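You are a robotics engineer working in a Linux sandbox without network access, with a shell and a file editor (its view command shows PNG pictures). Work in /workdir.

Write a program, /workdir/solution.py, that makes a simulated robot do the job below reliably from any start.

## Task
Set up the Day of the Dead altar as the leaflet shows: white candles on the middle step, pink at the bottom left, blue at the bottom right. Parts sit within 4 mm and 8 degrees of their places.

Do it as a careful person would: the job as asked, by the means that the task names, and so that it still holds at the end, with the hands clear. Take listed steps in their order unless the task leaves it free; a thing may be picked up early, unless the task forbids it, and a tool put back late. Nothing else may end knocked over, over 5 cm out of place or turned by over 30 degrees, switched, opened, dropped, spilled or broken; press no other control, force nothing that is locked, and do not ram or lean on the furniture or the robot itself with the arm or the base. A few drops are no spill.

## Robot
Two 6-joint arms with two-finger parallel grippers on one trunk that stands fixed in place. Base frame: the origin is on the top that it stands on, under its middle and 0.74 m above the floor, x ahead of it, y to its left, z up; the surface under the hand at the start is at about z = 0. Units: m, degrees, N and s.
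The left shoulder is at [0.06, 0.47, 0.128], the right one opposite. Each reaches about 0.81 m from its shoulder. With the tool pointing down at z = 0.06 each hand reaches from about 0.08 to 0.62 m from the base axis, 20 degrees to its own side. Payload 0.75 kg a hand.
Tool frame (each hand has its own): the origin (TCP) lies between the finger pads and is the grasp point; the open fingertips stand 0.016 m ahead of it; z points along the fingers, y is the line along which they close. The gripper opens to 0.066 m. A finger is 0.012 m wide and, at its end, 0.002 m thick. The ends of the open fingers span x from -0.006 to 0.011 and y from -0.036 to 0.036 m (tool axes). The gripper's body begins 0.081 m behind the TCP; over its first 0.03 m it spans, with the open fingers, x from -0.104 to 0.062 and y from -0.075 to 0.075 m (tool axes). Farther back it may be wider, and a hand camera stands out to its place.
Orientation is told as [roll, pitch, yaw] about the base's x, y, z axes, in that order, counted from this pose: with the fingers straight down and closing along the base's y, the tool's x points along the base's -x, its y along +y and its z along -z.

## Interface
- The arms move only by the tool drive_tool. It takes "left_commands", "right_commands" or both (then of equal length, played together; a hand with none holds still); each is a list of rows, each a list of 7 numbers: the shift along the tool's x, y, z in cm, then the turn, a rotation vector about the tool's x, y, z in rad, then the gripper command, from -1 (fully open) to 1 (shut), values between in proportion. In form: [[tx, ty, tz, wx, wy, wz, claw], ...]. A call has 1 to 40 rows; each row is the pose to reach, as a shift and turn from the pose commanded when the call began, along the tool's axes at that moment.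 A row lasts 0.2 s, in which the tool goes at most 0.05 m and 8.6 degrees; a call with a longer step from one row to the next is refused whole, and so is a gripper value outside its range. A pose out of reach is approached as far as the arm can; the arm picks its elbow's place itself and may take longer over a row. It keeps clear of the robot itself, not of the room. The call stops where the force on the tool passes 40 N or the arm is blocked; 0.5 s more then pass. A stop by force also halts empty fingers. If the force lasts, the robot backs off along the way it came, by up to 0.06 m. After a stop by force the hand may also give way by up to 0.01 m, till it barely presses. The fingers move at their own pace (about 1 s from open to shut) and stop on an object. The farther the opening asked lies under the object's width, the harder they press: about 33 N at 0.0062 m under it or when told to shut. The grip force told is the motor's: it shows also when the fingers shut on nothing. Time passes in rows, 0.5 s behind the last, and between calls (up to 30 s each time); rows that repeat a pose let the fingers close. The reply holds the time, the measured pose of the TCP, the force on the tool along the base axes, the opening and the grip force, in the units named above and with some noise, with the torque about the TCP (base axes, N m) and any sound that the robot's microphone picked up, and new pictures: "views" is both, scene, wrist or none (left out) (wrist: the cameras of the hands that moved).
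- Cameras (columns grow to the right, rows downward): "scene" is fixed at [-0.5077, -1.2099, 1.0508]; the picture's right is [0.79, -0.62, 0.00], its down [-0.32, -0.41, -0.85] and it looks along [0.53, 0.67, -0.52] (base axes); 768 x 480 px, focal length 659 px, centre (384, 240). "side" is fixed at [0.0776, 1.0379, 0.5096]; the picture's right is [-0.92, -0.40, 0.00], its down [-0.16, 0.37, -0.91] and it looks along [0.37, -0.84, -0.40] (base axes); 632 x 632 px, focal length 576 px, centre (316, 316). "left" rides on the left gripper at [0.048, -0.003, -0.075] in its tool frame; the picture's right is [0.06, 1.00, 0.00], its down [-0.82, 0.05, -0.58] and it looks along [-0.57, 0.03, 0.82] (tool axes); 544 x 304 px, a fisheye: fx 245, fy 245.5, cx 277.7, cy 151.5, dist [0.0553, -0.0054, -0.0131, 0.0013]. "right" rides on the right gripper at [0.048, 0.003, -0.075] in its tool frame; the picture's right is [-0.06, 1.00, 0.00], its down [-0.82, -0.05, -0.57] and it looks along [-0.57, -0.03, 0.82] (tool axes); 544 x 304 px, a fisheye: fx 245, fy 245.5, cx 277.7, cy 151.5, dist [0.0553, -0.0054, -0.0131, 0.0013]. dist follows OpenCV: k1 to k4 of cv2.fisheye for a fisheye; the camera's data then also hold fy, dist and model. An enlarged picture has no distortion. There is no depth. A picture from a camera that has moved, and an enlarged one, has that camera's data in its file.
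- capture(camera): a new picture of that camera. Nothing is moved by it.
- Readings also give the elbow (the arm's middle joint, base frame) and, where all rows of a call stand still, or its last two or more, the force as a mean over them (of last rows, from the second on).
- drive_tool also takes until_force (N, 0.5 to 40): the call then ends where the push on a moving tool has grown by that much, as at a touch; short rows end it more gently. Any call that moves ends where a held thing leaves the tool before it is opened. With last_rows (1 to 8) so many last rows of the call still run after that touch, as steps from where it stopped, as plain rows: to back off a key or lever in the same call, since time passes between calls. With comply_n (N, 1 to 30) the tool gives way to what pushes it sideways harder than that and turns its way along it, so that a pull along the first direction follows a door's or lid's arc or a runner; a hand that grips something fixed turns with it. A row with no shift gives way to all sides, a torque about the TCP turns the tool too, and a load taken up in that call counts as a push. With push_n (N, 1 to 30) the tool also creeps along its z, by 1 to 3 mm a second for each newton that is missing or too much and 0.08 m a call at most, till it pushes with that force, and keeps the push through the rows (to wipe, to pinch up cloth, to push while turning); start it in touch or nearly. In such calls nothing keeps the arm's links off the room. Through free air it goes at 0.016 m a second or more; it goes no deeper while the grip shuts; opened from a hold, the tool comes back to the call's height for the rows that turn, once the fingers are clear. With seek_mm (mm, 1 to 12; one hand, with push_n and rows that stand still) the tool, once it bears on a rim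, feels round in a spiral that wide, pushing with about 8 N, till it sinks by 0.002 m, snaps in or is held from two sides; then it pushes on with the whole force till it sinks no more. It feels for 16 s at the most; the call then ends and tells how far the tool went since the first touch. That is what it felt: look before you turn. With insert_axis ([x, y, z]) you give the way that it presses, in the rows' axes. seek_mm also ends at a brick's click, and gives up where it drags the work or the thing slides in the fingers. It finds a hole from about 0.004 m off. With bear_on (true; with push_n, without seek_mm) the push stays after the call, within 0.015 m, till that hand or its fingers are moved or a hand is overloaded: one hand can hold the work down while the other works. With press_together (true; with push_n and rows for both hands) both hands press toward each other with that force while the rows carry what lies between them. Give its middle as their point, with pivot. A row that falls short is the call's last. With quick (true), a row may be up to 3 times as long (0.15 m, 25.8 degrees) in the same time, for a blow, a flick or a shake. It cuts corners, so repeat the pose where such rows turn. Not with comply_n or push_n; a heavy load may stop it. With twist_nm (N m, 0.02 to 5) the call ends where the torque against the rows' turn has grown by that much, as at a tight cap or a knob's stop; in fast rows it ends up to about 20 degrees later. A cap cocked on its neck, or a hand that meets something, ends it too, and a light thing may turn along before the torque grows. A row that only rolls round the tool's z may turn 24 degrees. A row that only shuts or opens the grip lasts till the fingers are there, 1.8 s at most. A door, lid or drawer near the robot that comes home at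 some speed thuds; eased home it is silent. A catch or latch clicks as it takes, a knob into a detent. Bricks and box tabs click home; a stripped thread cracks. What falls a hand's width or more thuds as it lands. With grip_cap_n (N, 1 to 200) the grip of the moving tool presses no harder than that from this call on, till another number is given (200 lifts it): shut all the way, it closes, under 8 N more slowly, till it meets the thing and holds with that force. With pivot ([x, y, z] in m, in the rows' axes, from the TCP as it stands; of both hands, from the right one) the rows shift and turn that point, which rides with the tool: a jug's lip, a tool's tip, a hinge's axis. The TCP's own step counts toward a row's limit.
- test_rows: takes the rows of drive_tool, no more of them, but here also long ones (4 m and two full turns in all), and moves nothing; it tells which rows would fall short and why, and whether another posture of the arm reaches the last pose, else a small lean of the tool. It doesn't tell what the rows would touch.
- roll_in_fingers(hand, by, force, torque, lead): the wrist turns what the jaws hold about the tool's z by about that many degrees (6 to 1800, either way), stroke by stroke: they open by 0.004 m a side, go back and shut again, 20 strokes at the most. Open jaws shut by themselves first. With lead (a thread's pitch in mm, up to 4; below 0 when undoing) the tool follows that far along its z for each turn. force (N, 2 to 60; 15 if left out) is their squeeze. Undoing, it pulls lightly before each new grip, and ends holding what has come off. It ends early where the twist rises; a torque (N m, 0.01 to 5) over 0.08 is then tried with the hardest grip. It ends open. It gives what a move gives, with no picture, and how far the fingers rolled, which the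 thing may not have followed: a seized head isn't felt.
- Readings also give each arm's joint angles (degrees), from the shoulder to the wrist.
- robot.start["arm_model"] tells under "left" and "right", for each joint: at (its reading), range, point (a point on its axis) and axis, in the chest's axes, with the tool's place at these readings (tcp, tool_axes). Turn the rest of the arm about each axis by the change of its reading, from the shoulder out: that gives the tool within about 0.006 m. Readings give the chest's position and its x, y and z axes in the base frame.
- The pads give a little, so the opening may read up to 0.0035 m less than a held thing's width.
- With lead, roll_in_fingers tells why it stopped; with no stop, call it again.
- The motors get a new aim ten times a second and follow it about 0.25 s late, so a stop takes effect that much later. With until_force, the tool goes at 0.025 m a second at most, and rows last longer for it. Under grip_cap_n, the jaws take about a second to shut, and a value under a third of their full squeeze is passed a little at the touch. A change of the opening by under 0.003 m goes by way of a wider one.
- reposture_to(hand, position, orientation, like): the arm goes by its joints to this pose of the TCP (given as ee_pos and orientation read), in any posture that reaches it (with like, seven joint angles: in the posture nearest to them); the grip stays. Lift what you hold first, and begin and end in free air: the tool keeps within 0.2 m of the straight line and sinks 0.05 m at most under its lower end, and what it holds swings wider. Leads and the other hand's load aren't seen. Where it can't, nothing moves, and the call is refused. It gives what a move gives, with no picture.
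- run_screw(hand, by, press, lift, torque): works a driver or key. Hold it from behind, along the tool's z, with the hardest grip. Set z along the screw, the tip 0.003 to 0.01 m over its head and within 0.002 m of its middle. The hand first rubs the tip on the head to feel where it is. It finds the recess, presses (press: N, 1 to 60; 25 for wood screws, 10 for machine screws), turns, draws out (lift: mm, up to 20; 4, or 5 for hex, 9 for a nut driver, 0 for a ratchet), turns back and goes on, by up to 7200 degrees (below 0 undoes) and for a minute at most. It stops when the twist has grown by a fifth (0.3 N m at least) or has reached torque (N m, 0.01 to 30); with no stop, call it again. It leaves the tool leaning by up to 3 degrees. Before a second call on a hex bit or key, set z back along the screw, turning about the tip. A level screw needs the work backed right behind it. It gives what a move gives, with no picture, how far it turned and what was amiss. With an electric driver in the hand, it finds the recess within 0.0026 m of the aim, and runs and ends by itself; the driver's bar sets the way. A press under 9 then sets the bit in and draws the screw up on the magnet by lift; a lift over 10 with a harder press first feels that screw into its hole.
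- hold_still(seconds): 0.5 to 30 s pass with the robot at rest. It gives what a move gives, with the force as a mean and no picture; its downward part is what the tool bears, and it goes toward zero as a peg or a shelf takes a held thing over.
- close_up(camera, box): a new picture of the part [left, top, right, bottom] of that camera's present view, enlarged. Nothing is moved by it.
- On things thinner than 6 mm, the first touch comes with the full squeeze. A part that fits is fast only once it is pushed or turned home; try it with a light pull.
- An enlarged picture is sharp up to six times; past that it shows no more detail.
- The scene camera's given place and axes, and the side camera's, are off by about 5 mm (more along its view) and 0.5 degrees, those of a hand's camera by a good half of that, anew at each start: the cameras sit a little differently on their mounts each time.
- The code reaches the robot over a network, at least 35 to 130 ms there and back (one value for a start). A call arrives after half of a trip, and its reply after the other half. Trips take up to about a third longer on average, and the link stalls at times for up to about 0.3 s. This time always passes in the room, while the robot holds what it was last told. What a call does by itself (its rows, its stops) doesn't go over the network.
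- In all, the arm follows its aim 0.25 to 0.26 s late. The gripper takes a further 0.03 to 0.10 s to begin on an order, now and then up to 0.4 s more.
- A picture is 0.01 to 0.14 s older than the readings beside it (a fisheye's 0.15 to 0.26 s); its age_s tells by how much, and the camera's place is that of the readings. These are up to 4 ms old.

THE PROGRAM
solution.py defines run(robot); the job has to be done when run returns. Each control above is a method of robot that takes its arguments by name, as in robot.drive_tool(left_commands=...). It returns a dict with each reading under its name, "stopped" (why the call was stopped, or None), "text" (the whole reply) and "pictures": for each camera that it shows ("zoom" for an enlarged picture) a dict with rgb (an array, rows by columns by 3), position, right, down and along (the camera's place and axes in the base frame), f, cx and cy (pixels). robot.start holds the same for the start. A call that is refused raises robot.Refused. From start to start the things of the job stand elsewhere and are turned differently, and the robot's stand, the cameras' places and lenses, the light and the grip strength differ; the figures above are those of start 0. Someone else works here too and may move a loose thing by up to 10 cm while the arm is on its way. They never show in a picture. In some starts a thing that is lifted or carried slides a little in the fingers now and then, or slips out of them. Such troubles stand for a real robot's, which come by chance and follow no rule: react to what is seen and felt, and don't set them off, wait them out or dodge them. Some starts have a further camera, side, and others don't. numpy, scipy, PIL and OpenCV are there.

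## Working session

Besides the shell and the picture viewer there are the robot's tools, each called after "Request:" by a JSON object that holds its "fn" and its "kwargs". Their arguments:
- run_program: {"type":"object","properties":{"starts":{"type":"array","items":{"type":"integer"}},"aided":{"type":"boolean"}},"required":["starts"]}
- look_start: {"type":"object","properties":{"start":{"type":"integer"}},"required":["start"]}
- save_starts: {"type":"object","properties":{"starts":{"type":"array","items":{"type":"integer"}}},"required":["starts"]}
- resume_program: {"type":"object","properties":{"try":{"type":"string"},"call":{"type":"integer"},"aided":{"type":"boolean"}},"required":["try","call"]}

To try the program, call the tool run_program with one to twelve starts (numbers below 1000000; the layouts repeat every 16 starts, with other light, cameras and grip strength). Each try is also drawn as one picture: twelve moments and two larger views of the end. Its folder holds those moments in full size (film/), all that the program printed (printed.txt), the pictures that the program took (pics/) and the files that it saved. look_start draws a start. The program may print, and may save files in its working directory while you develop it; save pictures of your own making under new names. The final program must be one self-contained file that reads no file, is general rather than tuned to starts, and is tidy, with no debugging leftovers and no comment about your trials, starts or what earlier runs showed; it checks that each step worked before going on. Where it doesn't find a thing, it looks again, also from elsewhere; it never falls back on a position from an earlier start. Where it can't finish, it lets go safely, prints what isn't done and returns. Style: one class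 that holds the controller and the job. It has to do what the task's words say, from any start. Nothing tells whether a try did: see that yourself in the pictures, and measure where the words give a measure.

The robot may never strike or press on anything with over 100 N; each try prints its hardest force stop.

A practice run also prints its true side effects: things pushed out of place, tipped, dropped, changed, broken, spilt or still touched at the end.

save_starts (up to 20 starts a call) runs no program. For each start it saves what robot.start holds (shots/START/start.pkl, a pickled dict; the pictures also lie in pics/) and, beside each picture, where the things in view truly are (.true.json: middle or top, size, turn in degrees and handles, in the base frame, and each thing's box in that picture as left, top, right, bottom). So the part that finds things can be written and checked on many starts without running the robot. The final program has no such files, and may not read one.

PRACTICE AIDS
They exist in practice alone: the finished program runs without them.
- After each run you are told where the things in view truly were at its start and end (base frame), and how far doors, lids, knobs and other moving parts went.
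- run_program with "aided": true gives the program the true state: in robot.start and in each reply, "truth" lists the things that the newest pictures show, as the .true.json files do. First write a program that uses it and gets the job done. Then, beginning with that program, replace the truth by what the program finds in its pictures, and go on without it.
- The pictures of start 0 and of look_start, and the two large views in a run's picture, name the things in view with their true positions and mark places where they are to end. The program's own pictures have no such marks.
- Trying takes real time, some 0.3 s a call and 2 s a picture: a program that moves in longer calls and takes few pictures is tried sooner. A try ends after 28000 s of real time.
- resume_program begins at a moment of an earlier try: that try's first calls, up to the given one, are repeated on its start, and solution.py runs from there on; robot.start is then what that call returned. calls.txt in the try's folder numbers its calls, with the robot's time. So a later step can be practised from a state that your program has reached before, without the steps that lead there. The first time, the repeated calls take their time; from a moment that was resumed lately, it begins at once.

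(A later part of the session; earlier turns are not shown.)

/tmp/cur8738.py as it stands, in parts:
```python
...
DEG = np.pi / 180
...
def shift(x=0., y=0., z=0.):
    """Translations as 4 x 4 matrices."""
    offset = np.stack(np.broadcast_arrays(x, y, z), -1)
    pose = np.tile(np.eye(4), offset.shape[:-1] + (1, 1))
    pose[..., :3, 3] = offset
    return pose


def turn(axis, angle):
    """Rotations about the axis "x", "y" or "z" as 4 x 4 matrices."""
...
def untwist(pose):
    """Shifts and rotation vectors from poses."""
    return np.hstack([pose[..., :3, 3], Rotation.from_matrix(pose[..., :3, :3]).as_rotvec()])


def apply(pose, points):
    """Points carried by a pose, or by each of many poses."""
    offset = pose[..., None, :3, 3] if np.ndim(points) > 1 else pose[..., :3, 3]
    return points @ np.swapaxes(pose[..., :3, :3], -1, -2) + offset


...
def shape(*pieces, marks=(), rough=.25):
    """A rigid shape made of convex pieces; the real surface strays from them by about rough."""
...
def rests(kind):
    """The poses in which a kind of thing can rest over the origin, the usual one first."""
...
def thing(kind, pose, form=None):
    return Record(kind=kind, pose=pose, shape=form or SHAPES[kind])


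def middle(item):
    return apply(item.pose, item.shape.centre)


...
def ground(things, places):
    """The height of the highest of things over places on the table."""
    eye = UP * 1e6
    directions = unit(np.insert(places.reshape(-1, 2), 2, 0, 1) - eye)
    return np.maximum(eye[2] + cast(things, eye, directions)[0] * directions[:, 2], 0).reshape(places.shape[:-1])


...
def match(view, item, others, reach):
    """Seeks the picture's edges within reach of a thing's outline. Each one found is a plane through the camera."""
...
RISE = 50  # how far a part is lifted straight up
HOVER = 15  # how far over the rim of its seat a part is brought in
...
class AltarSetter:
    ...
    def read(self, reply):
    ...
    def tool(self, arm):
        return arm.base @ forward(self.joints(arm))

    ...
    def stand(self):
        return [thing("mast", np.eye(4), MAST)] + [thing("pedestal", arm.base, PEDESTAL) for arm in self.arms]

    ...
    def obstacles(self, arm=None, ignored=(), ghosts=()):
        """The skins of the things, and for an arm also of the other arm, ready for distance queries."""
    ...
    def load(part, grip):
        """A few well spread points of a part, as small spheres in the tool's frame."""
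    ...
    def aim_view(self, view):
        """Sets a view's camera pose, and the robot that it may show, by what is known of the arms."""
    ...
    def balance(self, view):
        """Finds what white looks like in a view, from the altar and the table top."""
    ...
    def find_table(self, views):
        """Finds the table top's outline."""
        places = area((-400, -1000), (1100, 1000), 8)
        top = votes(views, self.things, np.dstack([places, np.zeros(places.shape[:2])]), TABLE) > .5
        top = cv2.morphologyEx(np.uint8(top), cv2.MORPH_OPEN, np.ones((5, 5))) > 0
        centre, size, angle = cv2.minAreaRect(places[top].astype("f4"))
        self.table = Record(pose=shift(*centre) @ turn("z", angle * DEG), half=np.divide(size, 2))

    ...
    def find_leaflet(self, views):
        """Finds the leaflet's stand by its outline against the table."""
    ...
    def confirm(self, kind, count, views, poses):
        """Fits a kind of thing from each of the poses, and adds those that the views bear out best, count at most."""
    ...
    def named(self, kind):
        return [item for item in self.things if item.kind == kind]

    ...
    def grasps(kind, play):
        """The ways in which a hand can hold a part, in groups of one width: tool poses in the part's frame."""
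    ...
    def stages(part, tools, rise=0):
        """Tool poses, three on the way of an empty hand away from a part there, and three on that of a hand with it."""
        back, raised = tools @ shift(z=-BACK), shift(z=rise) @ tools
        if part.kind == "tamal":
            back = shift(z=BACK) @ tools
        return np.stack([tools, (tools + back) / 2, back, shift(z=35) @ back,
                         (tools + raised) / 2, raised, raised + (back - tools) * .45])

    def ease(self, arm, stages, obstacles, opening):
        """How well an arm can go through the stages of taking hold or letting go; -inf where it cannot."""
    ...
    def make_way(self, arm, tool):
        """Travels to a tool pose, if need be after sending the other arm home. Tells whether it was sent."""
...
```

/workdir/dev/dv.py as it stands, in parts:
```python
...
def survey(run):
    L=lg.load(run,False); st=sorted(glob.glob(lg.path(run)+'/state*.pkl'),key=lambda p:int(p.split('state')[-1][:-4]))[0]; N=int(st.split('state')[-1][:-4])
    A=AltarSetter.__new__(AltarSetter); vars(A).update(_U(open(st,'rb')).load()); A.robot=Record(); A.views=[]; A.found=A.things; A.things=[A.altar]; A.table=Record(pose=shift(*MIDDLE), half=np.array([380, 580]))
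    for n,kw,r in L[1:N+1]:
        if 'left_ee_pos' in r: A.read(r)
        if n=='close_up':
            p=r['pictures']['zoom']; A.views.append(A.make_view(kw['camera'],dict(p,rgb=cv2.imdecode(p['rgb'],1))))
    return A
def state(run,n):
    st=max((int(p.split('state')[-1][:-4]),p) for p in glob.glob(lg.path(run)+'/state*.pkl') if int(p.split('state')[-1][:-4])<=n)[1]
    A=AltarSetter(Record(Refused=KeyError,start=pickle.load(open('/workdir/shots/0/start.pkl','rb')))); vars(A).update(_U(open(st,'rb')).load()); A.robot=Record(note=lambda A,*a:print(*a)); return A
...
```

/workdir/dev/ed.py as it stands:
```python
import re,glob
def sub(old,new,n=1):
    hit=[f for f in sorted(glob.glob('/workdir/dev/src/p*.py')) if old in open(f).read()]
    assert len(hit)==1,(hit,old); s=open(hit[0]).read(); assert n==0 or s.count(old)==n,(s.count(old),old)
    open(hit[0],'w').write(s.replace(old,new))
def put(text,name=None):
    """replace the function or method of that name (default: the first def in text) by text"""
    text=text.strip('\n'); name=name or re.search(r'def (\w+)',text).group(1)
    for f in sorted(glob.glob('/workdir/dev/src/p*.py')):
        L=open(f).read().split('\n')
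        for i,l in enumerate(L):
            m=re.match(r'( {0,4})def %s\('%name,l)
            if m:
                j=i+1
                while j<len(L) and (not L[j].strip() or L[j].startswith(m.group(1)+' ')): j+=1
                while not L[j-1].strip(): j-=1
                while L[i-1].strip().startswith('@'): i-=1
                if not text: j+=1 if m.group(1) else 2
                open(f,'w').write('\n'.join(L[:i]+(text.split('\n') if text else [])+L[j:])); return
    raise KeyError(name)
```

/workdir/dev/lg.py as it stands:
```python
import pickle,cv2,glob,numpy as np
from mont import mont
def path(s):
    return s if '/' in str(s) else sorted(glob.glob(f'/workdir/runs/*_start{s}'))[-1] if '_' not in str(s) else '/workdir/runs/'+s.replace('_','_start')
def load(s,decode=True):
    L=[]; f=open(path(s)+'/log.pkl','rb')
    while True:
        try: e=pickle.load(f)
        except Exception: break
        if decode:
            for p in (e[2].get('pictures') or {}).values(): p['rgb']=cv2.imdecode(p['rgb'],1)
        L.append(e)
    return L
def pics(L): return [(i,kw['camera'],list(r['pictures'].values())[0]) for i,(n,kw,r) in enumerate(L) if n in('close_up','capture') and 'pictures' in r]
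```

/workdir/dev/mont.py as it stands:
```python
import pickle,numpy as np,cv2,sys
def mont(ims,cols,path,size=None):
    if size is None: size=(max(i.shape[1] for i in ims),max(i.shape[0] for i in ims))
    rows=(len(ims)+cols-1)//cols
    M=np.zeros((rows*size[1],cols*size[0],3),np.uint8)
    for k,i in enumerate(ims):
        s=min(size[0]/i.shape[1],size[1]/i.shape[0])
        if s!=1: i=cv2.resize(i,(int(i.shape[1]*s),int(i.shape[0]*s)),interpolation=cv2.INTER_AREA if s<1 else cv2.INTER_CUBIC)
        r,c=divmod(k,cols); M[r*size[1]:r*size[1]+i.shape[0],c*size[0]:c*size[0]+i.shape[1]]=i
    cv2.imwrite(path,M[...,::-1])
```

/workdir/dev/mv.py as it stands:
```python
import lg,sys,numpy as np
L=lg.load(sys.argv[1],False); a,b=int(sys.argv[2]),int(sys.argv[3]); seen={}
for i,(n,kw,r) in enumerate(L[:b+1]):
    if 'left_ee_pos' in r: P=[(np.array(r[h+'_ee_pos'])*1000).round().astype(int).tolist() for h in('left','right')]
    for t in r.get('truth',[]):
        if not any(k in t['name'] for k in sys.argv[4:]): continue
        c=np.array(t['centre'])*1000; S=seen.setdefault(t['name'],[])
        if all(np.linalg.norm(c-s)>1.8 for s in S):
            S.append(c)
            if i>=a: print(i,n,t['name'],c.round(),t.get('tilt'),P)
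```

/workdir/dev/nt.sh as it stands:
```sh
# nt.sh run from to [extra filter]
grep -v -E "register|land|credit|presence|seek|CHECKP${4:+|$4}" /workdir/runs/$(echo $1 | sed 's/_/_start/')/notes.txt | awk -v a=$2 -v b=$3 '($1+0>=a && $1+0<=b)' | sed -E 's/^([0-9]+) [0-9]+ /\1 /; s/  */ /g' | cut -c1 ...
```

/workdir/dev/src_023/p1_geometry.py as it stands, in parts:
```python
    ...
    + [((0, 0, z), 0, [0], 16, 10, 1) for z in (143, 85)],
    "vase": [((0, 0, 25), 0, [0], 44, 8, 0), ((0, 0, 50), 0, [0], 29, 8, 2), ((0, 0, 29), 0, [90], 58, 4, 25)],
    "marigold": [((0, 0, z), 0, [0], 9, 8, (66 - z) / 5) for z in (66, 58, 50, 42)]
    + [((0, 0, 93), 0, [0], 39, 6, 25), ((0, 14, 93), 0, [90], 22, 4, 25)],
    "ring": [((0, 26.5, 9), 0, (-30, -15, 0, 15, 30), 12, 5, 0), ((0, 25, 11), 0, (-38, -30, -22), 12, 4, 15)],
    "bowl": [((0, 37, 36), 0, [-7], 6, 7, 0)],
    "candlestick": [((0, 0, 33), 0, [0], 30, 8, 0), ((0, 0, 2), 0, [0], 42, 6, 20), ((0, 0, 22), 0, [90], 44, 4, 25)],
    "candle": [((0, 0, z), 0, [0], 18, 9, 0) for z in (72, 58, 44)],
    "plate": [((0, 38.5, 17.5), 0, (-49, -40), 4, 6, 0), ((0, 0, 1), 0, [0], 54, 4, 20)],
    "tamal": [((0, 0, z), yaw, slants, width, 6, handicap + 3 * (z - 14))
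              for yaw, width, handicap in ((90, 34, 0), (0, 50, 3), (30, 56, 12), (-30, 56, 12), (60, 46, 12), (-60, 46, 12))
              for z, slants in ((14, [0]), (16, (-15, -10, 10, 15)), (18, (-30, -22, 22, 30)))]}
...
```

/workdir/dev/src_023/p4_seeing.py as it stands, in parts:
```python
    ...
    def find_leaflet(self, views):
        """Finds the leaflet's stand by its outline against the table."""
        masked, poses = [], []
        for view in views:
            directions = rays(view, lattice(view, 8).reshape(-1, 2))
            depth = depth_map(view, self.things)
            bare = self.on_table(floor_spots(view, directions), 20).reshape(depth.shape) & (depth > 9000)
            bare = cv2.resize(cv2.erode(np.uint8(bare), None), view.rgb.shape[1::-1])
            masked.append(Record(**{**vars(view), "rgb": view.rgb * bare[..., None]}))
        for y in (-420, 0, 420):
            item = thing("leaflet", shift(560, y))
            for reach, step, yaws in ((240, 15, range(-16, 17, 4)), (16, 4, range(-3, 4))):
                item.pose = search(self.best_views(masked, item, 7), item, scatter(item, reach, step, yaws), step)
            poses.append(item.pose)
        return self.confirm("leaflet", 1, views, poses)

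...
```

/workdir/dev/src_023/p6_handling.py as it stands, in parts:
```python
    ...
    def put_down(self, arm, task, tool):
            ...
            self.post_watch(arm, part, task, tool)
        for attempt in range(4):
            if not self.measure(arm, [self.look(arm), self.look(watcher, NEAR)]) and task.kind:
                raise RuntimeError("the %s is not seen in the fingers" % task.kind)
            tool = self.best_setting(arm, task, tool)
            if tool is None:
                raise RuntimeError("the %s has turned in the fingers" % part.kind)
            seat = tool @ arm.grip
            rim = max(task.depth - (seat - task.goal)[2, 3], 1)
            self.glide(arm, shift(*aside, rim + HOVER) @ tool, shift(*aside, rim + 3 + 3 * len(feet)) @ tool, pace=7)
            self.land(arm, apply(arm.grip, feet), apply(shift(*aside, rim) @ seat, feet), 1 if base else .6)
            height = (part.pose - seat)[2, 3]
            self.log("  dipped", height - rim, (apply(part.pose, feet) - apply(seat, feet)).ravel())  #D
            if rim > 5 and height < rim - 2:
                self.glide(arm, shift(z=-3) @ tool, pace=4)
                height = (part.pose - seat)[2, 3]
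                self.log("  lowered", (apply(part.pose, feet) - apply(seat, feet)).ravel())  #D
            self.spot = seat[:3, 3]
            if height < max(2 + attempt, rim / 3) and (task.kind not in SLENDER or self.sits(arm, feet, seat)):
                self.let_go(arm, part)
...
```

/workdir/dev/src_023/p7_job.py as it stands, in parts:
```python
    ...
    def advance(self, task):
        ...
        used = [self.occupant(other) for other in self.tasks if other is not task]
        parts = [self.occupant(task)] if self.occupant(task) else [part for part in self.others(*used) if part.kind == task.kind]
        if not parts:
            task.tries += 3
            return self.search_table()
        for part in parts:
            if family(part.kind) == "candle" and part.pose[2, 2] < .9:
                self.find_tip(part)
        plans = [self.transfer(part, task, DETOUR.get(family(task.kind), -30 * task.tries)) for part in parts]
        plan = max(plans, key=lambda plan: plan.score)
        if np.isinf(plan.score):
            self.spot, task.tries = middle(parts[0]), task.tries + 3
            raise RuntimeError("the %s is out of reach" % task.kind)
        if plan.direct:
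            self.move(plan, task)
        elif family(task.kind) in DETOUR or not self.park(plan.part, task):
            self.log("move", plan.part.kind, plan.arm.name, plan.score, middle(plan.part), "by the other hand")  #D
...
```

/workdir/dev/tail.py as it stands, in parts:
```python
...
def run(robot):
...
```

```bash
cd /workdir/dev; cat > /tmp/e.py <<'EOF'
from ed import *
sub('''            rim = max(task.depth - (seat - task.goal)[2, 3], 1)
''','''            rim = max(task.depth - (seat - task.goal)[2, 3], 1)
            if norm(untwist(inv(tool) @ self.tool(arm))[3:]) > 8 * DEG:
                self.make_way(arm, self.stages(part, tool, rim + HOVER)[6])
''')
EOF
python - < /tmp/e.py; sh nt.sh 023_61 205 330 "dipped|lowered|recheck.*(stick|candle|block|rack|ring|bowl|plate|tamal|arch|cross|vase)|measure"; python mv.py 023_61 205 330 marig | cut -c1-120
```

```text
209 placed 0.93 [ 0.22 -0.28 0.09] [0.71 0.15 0.11] [0.93] vase
209 move marigold right -13.87 [ 514.41 -164.54 13.67] to [ 26.82 -200. 4.6 ] tilt 80.00 open 25
212 before grasp 0.89 [11.37 -0.26 7.38] [-4.72 -5.53 9.86] [0.16 0.28 0.89] marigold
212 gone []
212 TROUBLE RuntimeError('things have been moved') 
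224 recheck 0.88 [ 0.33 1.51 -6.68] [3.19 0.75 0.42] [0.68 0.88] marigold
224 recheck 0.85 [ 0.3 -0.25 -0.39] [-0.02 0.1 0.16] [0.85] marigold
224 move marigold right -46.91 [ 526.11 -163.29 14.36] to [452.66 192.8 103. ] tilt 90.00 open 38
227 before grasp 0.83 [0.28 0.21 0.14] [-0.61 -0.1 -0.76] [0.83] marigold
228 at grasp [-1.09 0.59 -1. -0.22 0. 0.19]
229 width 31.10 22
231 TROUBLE RuntimeError('the fingers missed the marigold') 
243 recheck 0.88 [-0.05 0.21 -1.21] [ 1.48 0.1 -0.44] [0.88] marigold
243 recheck 0.86 [-0.01 0.07 -0.25] [-0. 0.26 -0.08] [0.86] marigold
243 move marigold right -48.00 [ 526.34 -162.87 13.29] to [452.66 192.8 103. ] tilt 90.00 open 38
246 before grasp 0.87 [0.61 0.14 0.17] [-0.3 -0.19 -1.33] [0.87] marigold
247 at grasp [0.68 0.52 0.44 0.11 0.38 0.34]
248 width 11.10 22
250 TROUBLE RuntimeError('the fingers missed the marigold') 
262 recheck 0.80 [25.65 14.98 3.4 ] [ 5.04 -5.16 37.61] [0.03 0.07 0.07 0.8 ] marigold
262 recheck 0.85 [ 0.72 -0.8 0.08] [ 0.13 0.68 -0.08] [0.85] marigold
262 move marigold right -46.28 [ 552.61 -147.75 16.87] to [452.66 192.8 103. ] tilt 90.00 open 38
265 before grasp 0.82 [-0.03 -0.19 -0.23] [ 0.31 0.08 -0.9 ] [0.82] marigold
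266 at grasp [ 0.53 1.05 0.47 -0.04 0.1 0.15]
267 width 10.40 22
269 TROUBLE RuntimeError('the fingers missed the marigold') 
282 recheck 0.84 [12.7 10.37 -3.23] [-5.13 -0.94 9.68] [0.15 0.23 0.84 0.85] marigold
282 recheck 0.76 [ 0.11 -0.41 -0.25] [0.39 0.7 0.37] [0.76 0.79 0.77 0.77] marigold
282 move marigold right -49.31 [619.2 -60.38 13.05] to [452.66 192.8 103. ] tilt 90.00 open 38
285 before grasp 0.88 [0.68 0.9 0.53] [0.19 0.29 0.42] [0.88] marigold
286 at grasp [-1.26 0.43 0.27 0.03 -0.13 -0.25]
287 width 10.40 22
289 TROUBLE RuntimeError('the fingers missed the marigold') 
301 recheck 0.86 [-0.2 -0.1 0.43] [ 0.2 0.02 -0.62] [0.86] marigold
301 recheck 0.83 [ 7.07 12.1 0.18] [-3.79 1.38 -9.4 ] [0.2 0.35 0.83 0.82] marigold
301 move marigold right -49.18 [ 565.08 -137.67 13.84] to [452.66 192.8 103. ] tilt 90.00 open 38
304 before grasp 0.86 [ 0.74 -0.17 0.49] [-0.08 -0.21 -1.05] [0.86] marigold
305 at grasp [-0.54 -0.33 -0.27 0.09 -0.17 0.06]
306 width 12.90 22
308 TROUBLE RuntimeError('the fingers missed the marigold') 
320 recheck 0.88 [ 7.34 9.72 -1.19] [2.16 0.04 0.96] [0.2 0.82 0.88 0.84] marigold
320 recheck 0.87 [-0.24 0.07 -0.23] [-0.03 0.24 -1.06] [0.87] marigold
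320 move marigold right -55.34 [626.72 -47.31 13.54] to [452.66 192.8 103. ] tilt 90.00 open 38
323 before grasp 0.89 [0.58 0.95 0.28] [0.37 0.48 0.67] [0.89] marigold
324 at grasp [-0.76 0.46 0.46 0.03 -0.16 -0.3 ]
325 width 17.00 22
327 TROUBLE RuntimeError('the right arm stopped: the marigold slipped out') 
248 drive_tool paper marigold [ 554. -152.   14.] 80 [[371, 240, 284], [519, -197, 47]]
267 drive_tool paper marigold [ 565. -142.   14.] 80 [[422, 270, 294], [568, -180, 45]]
287 drive_tool paper marigold [625. -50.  14.] 80 [[414, 294, 273], [576, -62, 34]]
306 drive_tool paper marigold [ 572. -134.   13.] 80 [[457, 277, 297], [582, -174, 40]]
307 drive_tool paper marigold [ 572. -132.   13.] 80 [[457, 277, 297], [582, -174, 40]]
325 drive_tool paper marigold [633. -40.  14.] 80 [[384, 295, 252], [583, -38, 34]]
```

```bash
cd /workdir/dev; cat > gw.py <<'EOF'
import glob,re,sys,collections,numpy as np
D=collections.defaultdict(list)
for f in sorted(sum([glob.glob('/workdir/runs/%s_*/notes.txt'%r) for r in sys.argv[1:]],[])):
    kind=None; last=None
    for l in open(f):
        m=re.match(r'\d+ \d+ move (.*?) (left|right)',l)
        if m: kind=m.group(1).split()[-1]; last=None
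        m=re.match(r'(\d+) \d+ +width (\S+) (\d+)',l)
        if m: last=[float(m.group(2)),'',f.split('start')[1][:2]+'@'+m.group(1)]; D[kind,int(m.group(3))].append(last)
        if 'INJECT' in l: last=None
        if 'TROUBLE' in l and last and ('missed' in l or 'slipped' in l): last[1]='m' if 'missed' in l else 's'; last=None
for k,v in sorted(D.items()): print(k,len(v),np.percentile([x[0] for x in v if not x[1]] or [0],[0,50,100]).round(1),['%s%s %.0f'%(x[1],x[2],x[0]) for x in v if x[1]])
EOF
python gw.py 016 017 018 023; sh nt.sh 023_67 166 215 "dipped|lowered|recheck.*(stick|candle|block|rack|ring|bowl|plate|tamal|arch|cross|marig)|measure"; python mv.py 023_67 150 215 vase | cut -c1-120 | head -5
```

```text
('arch', 11) 39 [7.3 8.6 9.7] []
('bowl', 6) 64 [2.3 3.8 4.5] ['m36@258 0', 'm48@901 0', 'm48@1043 0', 'm48@1060 0']
('candle', 18) 164 [16.4 16.6 16.8] ['m48@681 25', 'm48@700 27', 'm48@752 25', 'm48@770 26', 'm48@821 25']
('candlestick', 30) 175 [28.  28.6 29.5] ['m49@248 0', 'm50@329 0', 's51@417 29', 'm63@64 0']
('cross', 12) 33 [10.8 11.  11.4] []
('cross', 16) 39 [14.8 15.  15.2] []
('marigold', 9) 106 [6.6 7.8 8.1] ['m36@214 19', 'm48@245 0', 'm68@250 24']
('marigold', 22) 7 [25.9 25.9 25.9] ['m61@229 31', 'm61@248 11', 'm61@267 10', 'm61@287 10', 'm61@306 13', 's61@325 17']
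('marigold', 39) 1 [38.9 38.9 38.9] []
('plate', 4) 42 [1.5 2.2 2.7] []
('ring', 12) 55 [ 9.6 11.  12.6] ['m58@303 0']
('tamal', 34) 35 [32.1 32.4 34.8] ['s42@419 32']
('tamal', 46) 3 [0. 0. 0.] ['m36@63 37', 'm36@63 35', 'm68@64 36']
('tamal', 50) 10 [48.  48.3 50.8] ['m66@434 41']
('tamal', 56) 1 [0. 0. 0.] ['s59@62 59']
('vase', 29) 12 [25.5 28.1 28.7] ['m49@723 37', 'm51@166 0', 'm67@174 35', 'm67@193 35']
('vase', 44) 84 [42.4 43.6 44.2] ['s34@203 43', 's38@217 43', 's63@310 48', 's70@207 43']
169 placed 0.90 [ 1.17 -0.57 0.02] [ 0.76 -0.54 -0.09] [0.9] vase
169 move vase left -24.56 [484.2 269.89 28.81] to [398.53 51.17 91. ] tilt 40.00 open 45
172 before grasp 0.69 [-1.99 -2.92 -3.11] [ 1.06 -0.46 -10.29] [0.6 0.59 0.69 0.67] vase
173 at grasp [ 1.47 -0.77 -1.86 0.24 0.21 -0.06]
174 width 35.00 29
176 TROUBLE RuntimeError('the fingers missed the vase') 
188 recheck 0.67 [2.62 2.82 2.55] [-0.03 0.06 0.49] [0.59 0.67 0.69 0.65] vase
188 recheck 0.87 [-0.06 0.01 -0.92] [-0.49 0.8 0.13] [0.87] vase
188 move vase left -28.23 [484.83 269.8 28.25] to [398.53 51.17 91. ] tilt 40.00 open 45
191 before grasp 0.60 [-0.39 0. 0.05] [0. 0.01 0.04] [0.6 0.61 0.67 0.68] vase
192 at grasp [ 2.69 0.63 1.04 -0.02 0.21 -0.12]
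193 width 35.30 29
195 TROUBLE RuntimeError('the fingers missed the vase') 
207 recheck 0.63 [ 0.86 -0.59 0.11] [-0. -0. 0.12] [0.63 0.63 0.61 0.65] vase
207 recheck 0.93 [ 0. -0.38 0.71] [-0.12 -0.39 -0.29] [0.93] vase
207 move vase left -33.21 [485.31 269.22 28.41] to [398.53 51.17 91. ] tilt 50.00 open 45
210 before grasp 0.62 [-0.21 -0.07 -0.03] [0.01 0.02 0.09] [0.62 0.62 0.62 0.55] vase
211 at grasp [ 2.22 0.51 -1.21 -0.12 0.34 -0.27]
212 width 28.70 29
213 route left 34 6 [19.65 20.42]
154 drive_tool bud vase [280. 339.  97.] 1 [[279, 348, 89], [348, 18, 224]]
155 drive_tool bud vase [338. 252. 179.] 5 [[332, 238, 184], [348, 18, 225]]
156 drive_tool bud vase [391. 193. 153.] 0 [[382, 182, 157], [348, 18, 225]]
159 drive_tool bud vase [401. 191. 126.] 1 [[392, 179, 131], [348, 18, 226]]
165 drive_tool bud vase [403. 189. 120.] 1 [[394, 177, 124], [348, 18, 226]]
```

```bash
cd /workdir/dev; cat > /tmp/e.py <<'EOF'
from ed import *
sub('''    + [((0, 0, 93), 0, [0], 39, 6, 25), ((0, 14, 93), 0, [90], 22, 4, 25)],''','''    + [((0, 0, 93), 0, [0], 39, 6, 45)],''')
sub('((0, 0, 50), 0, [0], 29, 8, 2), ((0, 0, 29), 0, [90], 58, 4, 25)','((0, 0, 50), 0, [0], 32, 8, 2), ((0, 0, 29), 0, [90], 58, 4, 45)')
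sub('((0, 0, 2), 0, [0], 42, 6, 20), ((0, 0, 22), 0, [90], 44, 4, 25)','((0, 0, 2), 0, [0], 42, 6, 40), ((0, 0, 22), 0, [90], 44, 4, 45)')
sub('((0, 0, 1), 0, [0], 54, 4, 20)','((0, 0, 1), 0, [0], 54, 4, 40)')
sub('-30 * task.tries','-20 - 10 * task.tries')
EOF
python - < /tmp/e.py; cat > dz.py <<'EOF'
from dv import *
A=state('023_63',78); A.things=[t for t in A.things if t.kind in('altar','leaflet','block','rack')]
for a in A.arms: a.shunned=[]
ob=A.obstacles(); near=cKDTree(np.vstack([apply(t.pose,t.shape.skin) for t in A.things+A.stand()]))
def acc(p):
    best=-np.inf
    for g in sorted(A.grasps(p.kind,8),key=lambda g:g.cost):
        for arm in A.arms:
            if best<-15-g.cost and norm(middle(p)[:2]-arm.base[:2,3])<830: best=max(best,A.ease(arm,A.stages(p,p.pose@g.tools,RISE),ob,g.opening).max(initial=-np.inf)-g.cost)
    return best
rows={}
for k in sys.argv[1:]:
    k,_,yaw=k.partition(':')
    for x in range(700,380,-20):
        s=''
        for y in range(340,-260,-30):
            p=thing(k,shift(x,y)@turn('z',float(yaw or 0)*DEG)@rests(k)[0])
            if ground(A.things,np.array([[x,y]],float))[0]>0 or near.query(apply(p.pose,p.shape.corners))[0].min()<12: s+=' '; continue
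            b=acc(p); s+='#' if np.isinf(b) else '.' if b>-35 else '+'
        rows[x]=rows.get(x,'%d '%x)+s+'|'
print(sys.argv[1:]); print('\n'.join(rows.values()))
EOF
time (python dz.py candlestick vase ring bowl plate > /tmp/o1 & python dz.py tamal tamal:45 tamal:90 marigold marigold:90 marigold:180 > /tmp/o2; wait); cat /tmp/o1 /tmp/o2
```

```text
['candlestick', 'vase', 'ring', 'bowl', 'plate']
700     ##....###.......|    ##....###.......|    #+++++####++++..|    #.....####......|    ................|
680     ##....###.......|    #......#........|    #++++++##+++....|    .......##.......|    ..###...........|
660     #......#........|    #...............|    ++..+++#++++....|    .......#........|    .####...........|
640     #...............|    #...............|    .....+++++......|    ................|    #####...........|
620     #...............|    #...............|    +.....++++......|     ...............|     ####...........|
600      ......##.......|     ...............|     .....+++.......|      ..............|      ###........   |
580      ......##...... |     .............  |     ....+++++..    |      .........     |      ####.....     |
560      ...######.     |     .....+##..     |     ...+++++++     |      .........     |                    |
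540                     |                    |                    |                    |                    |
520                     |                    |                    |                    |                    |
500                     |                    |                    |                    |                    |
480                     |                    |                    |                    |                    |
460 ...                 |..                  |                    |                    |                    |
440 ...                 |...                 |...                 |..                  |                    |
420 ...                 |...                 |...                 |..                  |..                  |
400 ...                 |...                 |...                 |..                  |..                  |
['tamal', 'tamal:45', 'tamal:90', 'marigold', 'marigold:90', 'marigold:180']
700     ##...+###+......|    ##+...####......|    ##...####+......|    ##+..+####......|    ##...#####......|    #++++++##+++....|
680     #+....+#+.......|    #+.....#+.......|    #+....+##.......|    ##....###.......|    +.....###.......|    #++++++##++.....|
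660     #......++.......|    #+.....+........|    #......++.......|    +......#+.......|    +#...++##.......|    ##++++###.......|
640     #......+........|    #...............|    #......+........|    ................|    ###+++++........|     ##....#........|
620     #......++.......|    #...............|    #......+........|     ...............|    #...+++++.......|     ......##.......|
600      #+..++++.......|     +......++......|     +..+++#+.......|    #......#....    |      #######.......|     ......++...    |
580      #.++++##.......|     #...++##...    |     #.+++###...    |    #......#....    |      ##+####.......|    +.....+##+.     |
560      ...++###+.     |     .++++###+++    |     ...+#####+     |                    |      ###+####.     |                    |
540      ..+#######     |                    |                    |                    |                    |                    |
520                     |                    |                    |                    |                    |                    |
500                     |                    |                    |                    |                    |                    |
480                     |                    |                    |                    |                    |                    |
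460 ...                 |                    |                    |                    |..                  |                    |
440 ...                 |...                 |...                 |                    |..                  |                    |
420 ...                 |...                 |...                 |...                 |..                  |...                 |
400 ...                 |...                 |...                 |...                 |..                  |...                 |
real	1m4.828s
user	1m54.135s
sys	0m0.356s
```

```bash
cd /workdir/dev; cat tr.py; for r in $(ls ../runs | grep -E '^(009|016|017|023)' | sed 's/start//'); do python tr.py $r | awk 'NR==1{printf "%s:",$2} NR>1{printf " %s;",$0} END{print ""}' | sed -E 's/  */ /g; s/\. / /g; s/clay |paper |bud |vine |gourd //g' | cut -c1-150; done
```

```text
# true changes of things through an aided run
import sys,lg,numpy as np
np.set_printoptions(precision=0,suppress=True)
for run in sys.argv[1:]:
    L=lg.load(run,False); known=[]; print('==',run)
    for i,(n,kw,r) in enumerate(L):
        if 'left_ee_pos' in r: hands=np.array([r['left_ee_pos'],r['right_ee_pos']])*1000
        if i and n!='close_up': continue
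        for t in r.get('truth') or []:
            c=np.array(t['centre'])*1000
            if not any(k==t['name'] and np.linalg.norm(c-p)<2.5 for k,p in known):
                d=np.linalg.norm(hands-c,axis=1).min()
                if i and c[2]<45 and (i>62 or t['name'] in [k for k,p in known[:16]]): print(i,t['name'],c,'tilt',t.get('tilt'),'hand %.0f'%d)
                elif i and t['name'] not in [k for k,p in known]: print(i,'new',t['name'],c,t.get('size'))
                known.append((t['name'],c))
009_20:
009_21:
009_22:
009_23:
009_24:
009_25: 8 marigold [ 529 -113 13.] tilt 80 hand 651;
009_26: 8 new ring [591 -53 8.] [0.064, 0.064, 0.015];
009_27:
009_28:
009_29:
009_30:
009_31:
016_32: 183 marigold [667 -41 14.] tilt 80 hand 17; 376 marigold [567 35 14.] tilt 80 hand 129;
016_34: 65 ring [134 68 40.] tilt 1 hand 35; 72 ring [131 70 35.] tilt 2 hand 34; 82 ring [123 80 8.] tilt 0 hand 95; 172 vase [238 617 29.] tilt 0 ha
016_35: 65 ring [124 123 43.] tilt 0 hand 24; 76 ring [123 124 8.] tilt 0 hand 89; 198 vase [ 62 -99 29.] tilt 0 hand 106; 286 marigold [ 82 -219 13.]
016_36: 192 marigold [ 97 193 13.] tilt 80 hand 84;
016_37: 580 bowl [ 60 178 21.] tilt 0 hand 111;
016_38: 77 marigold [ 79 127 14.] tilt 80 hand 94; 111 candlestick [ 102 -101 22.] tilt 0 hand 87; 140 marigold [ 637 -218 14.] tilt 80 hand 487; 224 
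016_41: 493 bowl [118 141 21.] tilt 0 hand 109;
016_42: 66 ring [146 -48 41.] tilt 4 hand 29; 93 ring [140 -41 8.] tilt 0 hand 92;
016_44: 92 marigold [ 613 -204 14.] tilt 80 hand 526;
016_45:
016_46: 92 marigold [ 582 -145 14.] tilt 80 hand 383;
016_47: 79 candlestick [136 61 22.] tilt 0 hand 88;
017_32: 182 marigold [123 100 13.] tilt 80 hand 73;
017_33:
017_36: 205 marigold [139 26 14.] tilt 80 hand 87; 264 bowl [ 250 -331 21.] tilt 0 hand 268;
017_37:
017_38: 73 marigold [ 77 121 13.] tilt 80 hand 85; 97 candlestick [ 99 -105 22.] tilt 0 hand 83; 132 marigold [ 637 -218 14.] tilt 80 hand 513;
017_39: 94 marigold [ 582 -304 14.] tilt 80 hand 322; 346 cane arch [650 -6 8.] tilt 90 hand 322; 539 marigold [ 589 -302 14.] tilt 80 hand 379;
017_40: 87 marigold [ 461 -202 14.] tilt 80 hand 414; 446 bowl [ 77 -180 21.] tilt 0 hand 98;
017_45: 114 marigold [ 525 -167 14.] tilt 80 hand 464; 457 bowl [101 180 21.] tilt 0 hand 106;
023_60: 69 ring [128 -46 38.] tilt 1 hand 29; 78 ring [127 -43 41.] tilt 4 hand 30; 99 ring [142 -40 8.] tilt 0 hand 89; 156 marigold [ 613 -204 14.] 
023_61: 93 candlestick [ 199 -143 22.] tilt 0 hand 89; 147 marigold [ 525 -167 14.] tilt 80 hand 389; 256 marigold [ 554 -152 14.] tilt 80 hand 267; 2
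023_62: 99 marigold [ 582 -145 14.] tilt 80 hand 444;
023_63: 72 candlestick [548 56 22.] tilt 0 hand 239; 367 bowl [138 83 21.] tilt 0 hand 108;
023_64: 194 marigold [122 99 13.] tilt 80 hand 74;
023_65:
023_66: 68 ring [132 69 38.] tilt 1 hand 38; 77 ring [131 68 35.] tilt 1 hand 39; 99 ring [121 80 8.] tilt 0 hand 98;
023_67: 67 ring [123 122 43.] tilt 0 hand 24; 78 ring [124 123 8.] tilt 0 hand 90;
023_68: 178 vase [172 351 29.] tilt 0 hand 126; 225 marigold [140 26 14.] tilt 80 hand 89; 258 marigold [443 -94 32.] tilt 57 hand 252; 303 marigold [
023_69:
023_70: 109 marigold [ 79 118 13.] tilt 80 hand 89; 127 candlestick [ 101 -101 22.] tilt 0 hand 90; 162 marigold [ 637 -218 14.] tilt 80 hand 556;
023_71: 96 marigold [ 574 -198 14.] tilt 80 hand 327; 441 bowl [ 118 -140 21.] tilt 0 hand 104;
```

```bash
cd /workdir/dev; cat > /tmp/e.py <<'EOF'
from ed import *
sub('''    "vase": [((0, 0, 25), 0, [0], 44, 8, 0), ((0, 0, 50), 0, [0], 32, 8, 2), ((0, 0, 29), 0, [90], 58, 4, 45)],''',
'''    "vase": [((0, 0, 25), 0, [0], 44, 8, 0), ((0, 0, 50), 0, [0], 32, 8, 2),
             ((0, 0, 25), 0, (-20, 20), 45, 8, 40), ((0, 0, 29), 0, [90], 58, 4, 45)],''')
sub('''((0, 0, 2), 0, [0], 42, 6, 40), ((0, 0, 22), 0, [90], 44, 4, 45)],''','''((0, 0, 36), 0, (-20, -10, 10, 20), 33, 9, 40),
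                    ((0, 0, 2), 0, [0], 42, 6, 40), ((0, 0, 22), 0, [90], 44, 4, 45)],''')
sub('''((0, 0, 1), 0, [0], 54, 4, 40)''','''((0, 39.5, 18.5), 0, [-25], 6, 6, 35), ((0, 0, 1), 0, [0], 54, 4, 40)''')
sub('''(30, 56, 12), (-30, 56, 12), (60, 46, 12), (-60, 46, 12))''','''(30, 56, 35), (-30, 56, 35), (60, 46, 25), (-60, 46, 25))''')
EOF
python - < /tmp/e.py; time (python dz.py candlestick vase > /tmp/o1 & python dz.py plate > /tmp/o2; wait); paste /tmp/o1 /tmp/o2 | head -10; sh nt.sh 023_70 50 62 | head; grep "seek leaflet" ../runs/023_*/notes.txt | awk '{print $6,$7,$8,$9}' | tr '\n' ' '
```

```text
['candlestick', 'vase']	['plate']
700     #+....###.......|    ##....###.......|	700     ................|
680     #+....+#+.......|    #......#........|	680     ..+++...........|
660     #......+........|    #...............|	660     .++++...........|
640     #...............|    #...............|	640     ++##+...........|
620     #...............|    #...............|	620      ###+...........|
600      ......++.......|     ...............|	600       ##+........   |
580      ......++...... |     .............  |	580       #+++.....     |
560      ...++++++.     |     .....+##..     |	560                     |
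540                     |                    |	540                     |
60 SEARCH {'leaflet': 1}
[ 0.94 0.55 -0.52] [ 0.94 0.3 -0.66] [ 0.88 0.28 -0.49] [ 0.96 0.21 -0.48] [ 0.95 0.29 -0.07] [ 0.92 0.16 -0.42] [ 0.91 0.26 -0.19] [ 0.86 0.26 -0.58] [ 0.92 0.18 -0.52] [ 0.92 0.1 -0.5 [ 0.23 -0.19 -0.54] [ 0.86 0.06 -0.35] [ 0.95 0.49 -0.44] 
real	0m23.760s
user	0m36.991s
sys	0m0.245s
```

```bash
cd /workdir/dev; cat > /tmp/t.py <<'EOF'
from dv import *
A=survey('023_70'); V=A.views[:-14]; T=[t for t in A.found if t.kind=='leaflet'][0]; print(len(V),T.pose[:3,3],np.arctan2(T.pose[1,0],T.pose[0,0])/DEG)
for v in V: A.aim_view(v); A.balance(v)
A.find_table(V); A.things+=[t for t in A.found if t.kind in('rack','arch','block')]; print(A.table.pose[:2,3],A.table.half,np.arctan2(A.table.pose[1,0],A.table.pose[0,0])/DEG)
c=A.confirm; A.confirm=lambda k,n,V,P:(print([(p[:2,3].round(),round(np.arctan2(p[1,0],p[0,0])/DEG)) for p in P]),c(k,n,V,P+[T.pose]))
A.find_leaflet(V); print(A.info)
for r in sorted(glob.glob('/workdir/runs/023_*'))+sorted(glob.glob('/workdir/runs/016_start4[12]')):
    B=state(r,120); print([(t.pose[:2,3].round().tolist(),round(np.arctan2(t.pose[1,0],t.pose[0,0])/DEG)) for t in B.named('leaflet')],B.table.half.round(),end='; ')
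EOF
python - < /tmp/t.py
```

```text
25 [504.67 497.34  -1.54] -0.4265321205827468
[328. 120.] [656. 424.] 90.0
[(array([ 453., -202.]), 13), (array([520., 214.]), -9), (array([542., 495.]), 1)]
[np.float64(0.8724137931034482), np.float64(0.22077922077922077), np.float64(-0.07017652083135617), np.float64(-0.532333614527372)]
[([585.0, 294.0], -1)] [660. 424.]; [([577.0, 467.0], -2)] [656. 428.]; [([535.0, 409.0], 2)] [428. 656.]; [([564.0, 445.0], -2)] [424. 656.]; [([569.0, 476.0], 2)] [428. 659.]; [([478.0, 396.0], -6)] [660. 424.]; [([591.0, 411.0], -2)] [656. 424.]; [([530.0, 473.0], -1)] [424. 656.]; [([570.0, 503.0], -2)] [424. 656.]; [([538.0, 454.0], -1)] [656. 428.]; [([505.0, 497.0], 0)] [656. 424.]; [([582.0, 352.0], 0)] [656. 424.]; [([583.0, 432.0], 0)] [428. 656.]; [([575.0, 297.0], 0)] [652. 424.]; 
```

```bash
cd /workdir/dev; cat > /tmp/e.py <<'EOF'
from ed import *
sub('''            poses.append(item.pose)
        return self.confirm("leaflet"''','''            poses += list(item.pose @ shift(np.arange(-60, 61, 20)))
        return self.confirm("leaflet"''')
EOF
python - < /tmp/e.py; python - < /tmp/t.py | sed -n 4p | cut -c1-200; sh nt.sh 023_71 200 484 "at grasp|width|before" | grep -E "ring|bowl" ; python mv.py 023_71 200 484 ring bowl | cut -c1-70 | awk '$0 ~ / (67|88|89|68|87)\.\]/'; grep -h "dipped\|placed\|measure" ../runs/023_start6[127]/notes.txt | grep -B2 "bowl" | cut -c1-110
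```

```text
[np.float64(0.8788927335640139), np.float64(0.8724137931034482), np.float64(0.8581081081081081), np.float64(0.24853801169590642), np.float64(0.2283464566929134), np.float64(0.22324159021406728), np.fl
207 move ring right -33.50 [643.64 -75.98 8.53] to [376.6 -29.52 59. ] tilt 40.00 open 28
224 placed 0.79 [-1.2 0.47 0.78] [ 0.17 0.13 -0.33] [0.79 0.79 0.79 0.78] ring
224 move bowl right -13.03 [ 253.5 -347.01 21.71] to [376.6 -29.52 67. ] tilt 7.00 open 22
239 placed 0.91 [-1.11 -0.37 0.36] [-3.57 0.91 0.61] [0.91] bowl
425 recheck 0.90 [-0.12 0.08 -0.23] [-0.59 0.21 0.33] [0.9] bowl
425 recheck 0.82 [-2.15 -2.1 -5.15] [-4.15 7.46 0.46] [0.61 0.74 0.75 0.82] ring
425 move bowl left -10.81 [375.37 -29.82 88.14] to [ 120. -140. 0.] tilt 21.14 open 22
442 placed 0.69 [-0.22 -0.31 0.29] [ 0. 0.04 -0.24] [0.69 0.73 0.76 0.68] bowl
442 move ring right -29.64 [373.25 -31.16 62.93] to [376.6 -29.52 59. ] tilt 0.00 open 28
457 placed 0.91 [-0.95 -1.29 0.53] [-0.38 0.66 0.47] [0.91] ring
457 move bowl right -11.80 [ 119.78 -140.31 21.29] to [376.6 -29.52 67. ] tilt 7.00 open 22
472 placed 0.95 [-0.37 -1.11 -0.22] [-0.57 -1.28 0.11] [0.95] bowl
484 recheck 0.89 [ 0.08 -0.03 -0.37] [-0.23 -0.04 0.09] [0.89] bowl
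214 drive_tool vine ring [628. -89.  67.] 1 [[408, 103, 244], [646, -1
221 drive_tool vine ring [374. -30.  67.] 0 [[408, 103, 243], [373, -5
235 drive_tool gourd bowl [373. -31.  88.] 4 [[402, 103, 253], [338, -
454 drive_tool vine ring [374. -32.  67.] 0 [[260, 121, 296], [359, -5
468 drive_tool gourd bowl [375. -31.  88.] 2 [[280, 135, 304], [338, -
403 1194   measure 0.71 [-1.04 -0.58  0.54  1.47 -3.2   0.52] [0.71 0.75 0.77 0.76]
405 1200   dipped -5.51 [-0.2   0.66 -0.51]
409 1206   placed 0.86 [-0.28  0.77 -0.61] [ 0.65  0.14 -0.05] [0.86] bowl
--
596 1689   measure 0.88 [ 0.17 -0.09 -0.42  4.29 -0.45  0.37] [0.73 0.88]
605 1701   dipped -4.71 [-1.24  0.31 -1.71]
609 1707   placed 0.79 [-0.25  0.79 -0.01] [-0.02 -0.05 -0.07] [0.79 0.81 0.81 0.78] bowl
--
633 1774   measure 0.73 [ 1.74 -0.46 -1.13  8.75 -0.04  1.05] [0.47 0.69 0.73 0.71]
635 1780   dipped -6.51 [-0.41  1.69 -1.51]
639 1785   placed 0.78 [ 1.66  1.8  -0.66] [ 4.27 -3.11  5.42] [0.68 0.73 0.78 0.78] bowl
--
249 660   measure 0.88 [-0.39  1.11  0.67 -3.79  0.23  0.77] [0.75 0.82 0.88]
252 666   dipped -3.78 [-1.03 -2.16  1.22]
256 672   placed 0.91 [-0.3  -1.42  0.  ] [-1.47  3.24 -0.4 ] [0.91] bowl
--
288 787   measure 0.74 [-0.44 -0.89  0.56  1.32 -2.1  -0.22] [0.74 0.74 0.74 0.73]
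290 793   dipped -6.33 [ 1.12  1.16 -1.33]
294 798   placed 0.82 [ 1.63  1.03 -1.  ] [ 1.7  -0.66 -0.06] [0.82] bowl
```

```bash
cd /workdir/dev; cat > rw.py <<'EOF'
# needless or needed rework: moves of parts that were already within 12 mm of their goal
import glob,re,sys,numpy as np,lg
for f in sorted(sum([glob.glob('/workdir/runs/%s_*/notes.txt'%r) for r in sys.argv[1:]],[])):
    N=open(f).read().split('\n'); L=None; run=f.split('/')[-2]
    for i,l in enumerate(N):
        m=re.match(r'(\d+) \d+ move (.*?) (?:left|right) \S+ \[(.*?)\] to \[(.*?)\]',l)
        if m:
            p,g=[np.array(x.split(),float) for x in m.group(3,4)]
            if np.linalg.norm((p-g)[:2])<12 and g[2]>20:
                L=L or lg.load(f[:-10],False); n=int(m.group(1)); k=m.group(2)
                T=[(np.linalg.norm(np.array(t['centre'])*1000-p),t) for _,_,r in L[n-6:n+1] for t in r.get('truth',[]) if t['name'].endswith(k.split()[-1])]
                t=min(T,key=lambda a:a[0])[1] if T else None
                why=[re.sub(r' +',' ',x.split(' ',2)[2]) for x in N[max(0,i-45):i] if x.endswith(k) and re.match(r'%d \d+ +(placed|recheck)'%n,x)]
                print(run[:3],run[-2:],n,k,t and ((np.array(t['centre'])*1000).round().astype(int).tolist(),t.get('tilt')),'|'.join(why)[:170])
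EOF
python rw.py 016 017 023
```

```text
016 36 226 cross ([460, 120, 136], 0)  recheck 0.58 [-3.99 3.73 -3.44] [ 2.63 -5.2 0.08] [0.32 0.32 0.58 0.54] cross
016 37 183 marigold ([405, 53, 158], 8)  placed 0.62 [3.43 3.03 0.85] [-5.25 2.91 0.34] [0.28 0.62 0.57 0.63] marigold
016 37 203 marigold ([406, 52, 158], 8)  placed 0.79 [4.25 2.64 1.98] [-3.57 3.38 0.69] [0.35 0.79 0.75 0.81] marigold
016 37 222 marigold ([406, 52, 158], 8)  placed 0.84 [4.42 2.2 2.08] [-2.27 2.75 0.69] [0.51 0.84 0.84 0.79] marigold
016 37 240 marigold ([404, 54, 158], 9)  placed 0.59 [3.92 2.63 0.55] [-5.94 2.85 -0.02] [0.24 0.59 0.58 0.61] marigold
016 37 253 marigold ([404, 54, 158], 9)  recheck 0.60 [-0.42 0.26 -0.08] [ 0.21 -0.02 -0.1 ] [0.6 0.61 0.61 0.61] marigold| recheck 0.83 [-8.61 -2.51 2.95] [ 0.58 -4.25 -9.49] [0.48 0.7 0.83 0.83] marigold
016 37 271 marigold ([404, 54, 158], 9)  placed 0.62 [3.01 1.94 0.54] [-7.36 3.48 5.76] [0.25 0.58 0.62 0.61] marigold
016 37 289 marigold ([403, 53, 158], 9)  placed 0.80 [1.44 2.9 2.71] [-4.9 0.67 0.39] [0.48 0.8 0.81 0.79] marigold
016 37 534 marigold ([403, 53, 158], 9)  recheck 0.82 [-0.65 0.45 -0.01] [-0.04 -0.38 0.03] [0.82] marigold| recheck 0.84 [0.1 0.06 0.31] [-1.03 -0.87 0.21] [0.84] marigold
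016 37 581 ring ([324, 121, 67], 0) 
016 37 645 candlestick ([230, -14, 49], 0) 
016 38 273 marigold ([407, 188, 158], 8)  placed 0.70 [ 4.87 -1.87 0.52] [4.21 5.3 6.08] [0.26 0.63 0.7 0.69] marigold
016 38 289 marigold ([406, 189, 158], 8)  placed 0.66 [ 4.4 -0.8 0.6] [ 0.5 4.62 -0.07] [0.44 0.66 0.68 0.69] marigold
016 38 302 marigold ([406, 189, 158], 8)  recheck 0.85 [-8.08 -0.09 3.31] [0.94 1.07 0.98] [0.56 0.85 0.85 0.83] marigold
016 41 324 candlestick ([280, -65, 53], 1)  placed 0.87 [ 0.13 -0.44 1.24] [3.93 3.67 0.28] [0.8 0.87] candlestick
016 41 447 tamal None  placed 0.95 [ 0.72 3.18 -0.4 ] [-0.09 0.21 -1.56] [0.95] tamal
016 41 494 ring ([374, 72, 67], 0) 
017 38 464 tamal None  placed 0.91 [-0.52 3.5 0.6 ] [ 0.12 0.06 -0.21] [0.91] tamal
017 39 427 candlestick ([373, -123, 83], 5)  placed 0.81 [-1.21 1.92 1.64] [ 4.93 2.38 -0.07] [0.72 0.81 0.83 0.83] candlestick
017 40 447 ring ([225, 118, 67], 0) 
017 45 458 ring ([375, 121, 67], 0) 
023 60 520 tamal None  placed 0.96 [-0.32 3.87 0.16] [-0.03 -0.03 0.23] [0.96] tamal
023 61 609 ring ([374, 121, 67], 0) 
023 62 323 candlestick ([231, -115, 49], 0)  placed 0.87 [-0.07 0.82 -0.52] [-3.66 4.14 2.26] [0.74 0.84 0.87 0.85] candlestick
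023 63 368 ring ([374, 71, 67], 0) 
023 64 423 tamal None  placed 0.92 [ 1.15 -3.73 -0.17] [-0.04 0.27 -1.29] [0.92] tamal
023 65 256 candlestick ([180, 154, 53], 2)  placed 0.80 [-0.24 -0.68 2.26] [-1.31 0.54 -0.03] [0.8] candlestick
023 65 271 candlestick ([181, 154, 54], 2)  placed 0.79 [-0.49 -0.8 2.39] [-0.87 0.39 0.04] [0.79 0.79 0.79 0.78] candlestick
023 68 304 vase ([452, 50, 120], 0) 
023 71 442 ring ([373, -31, 67], 0) 
```

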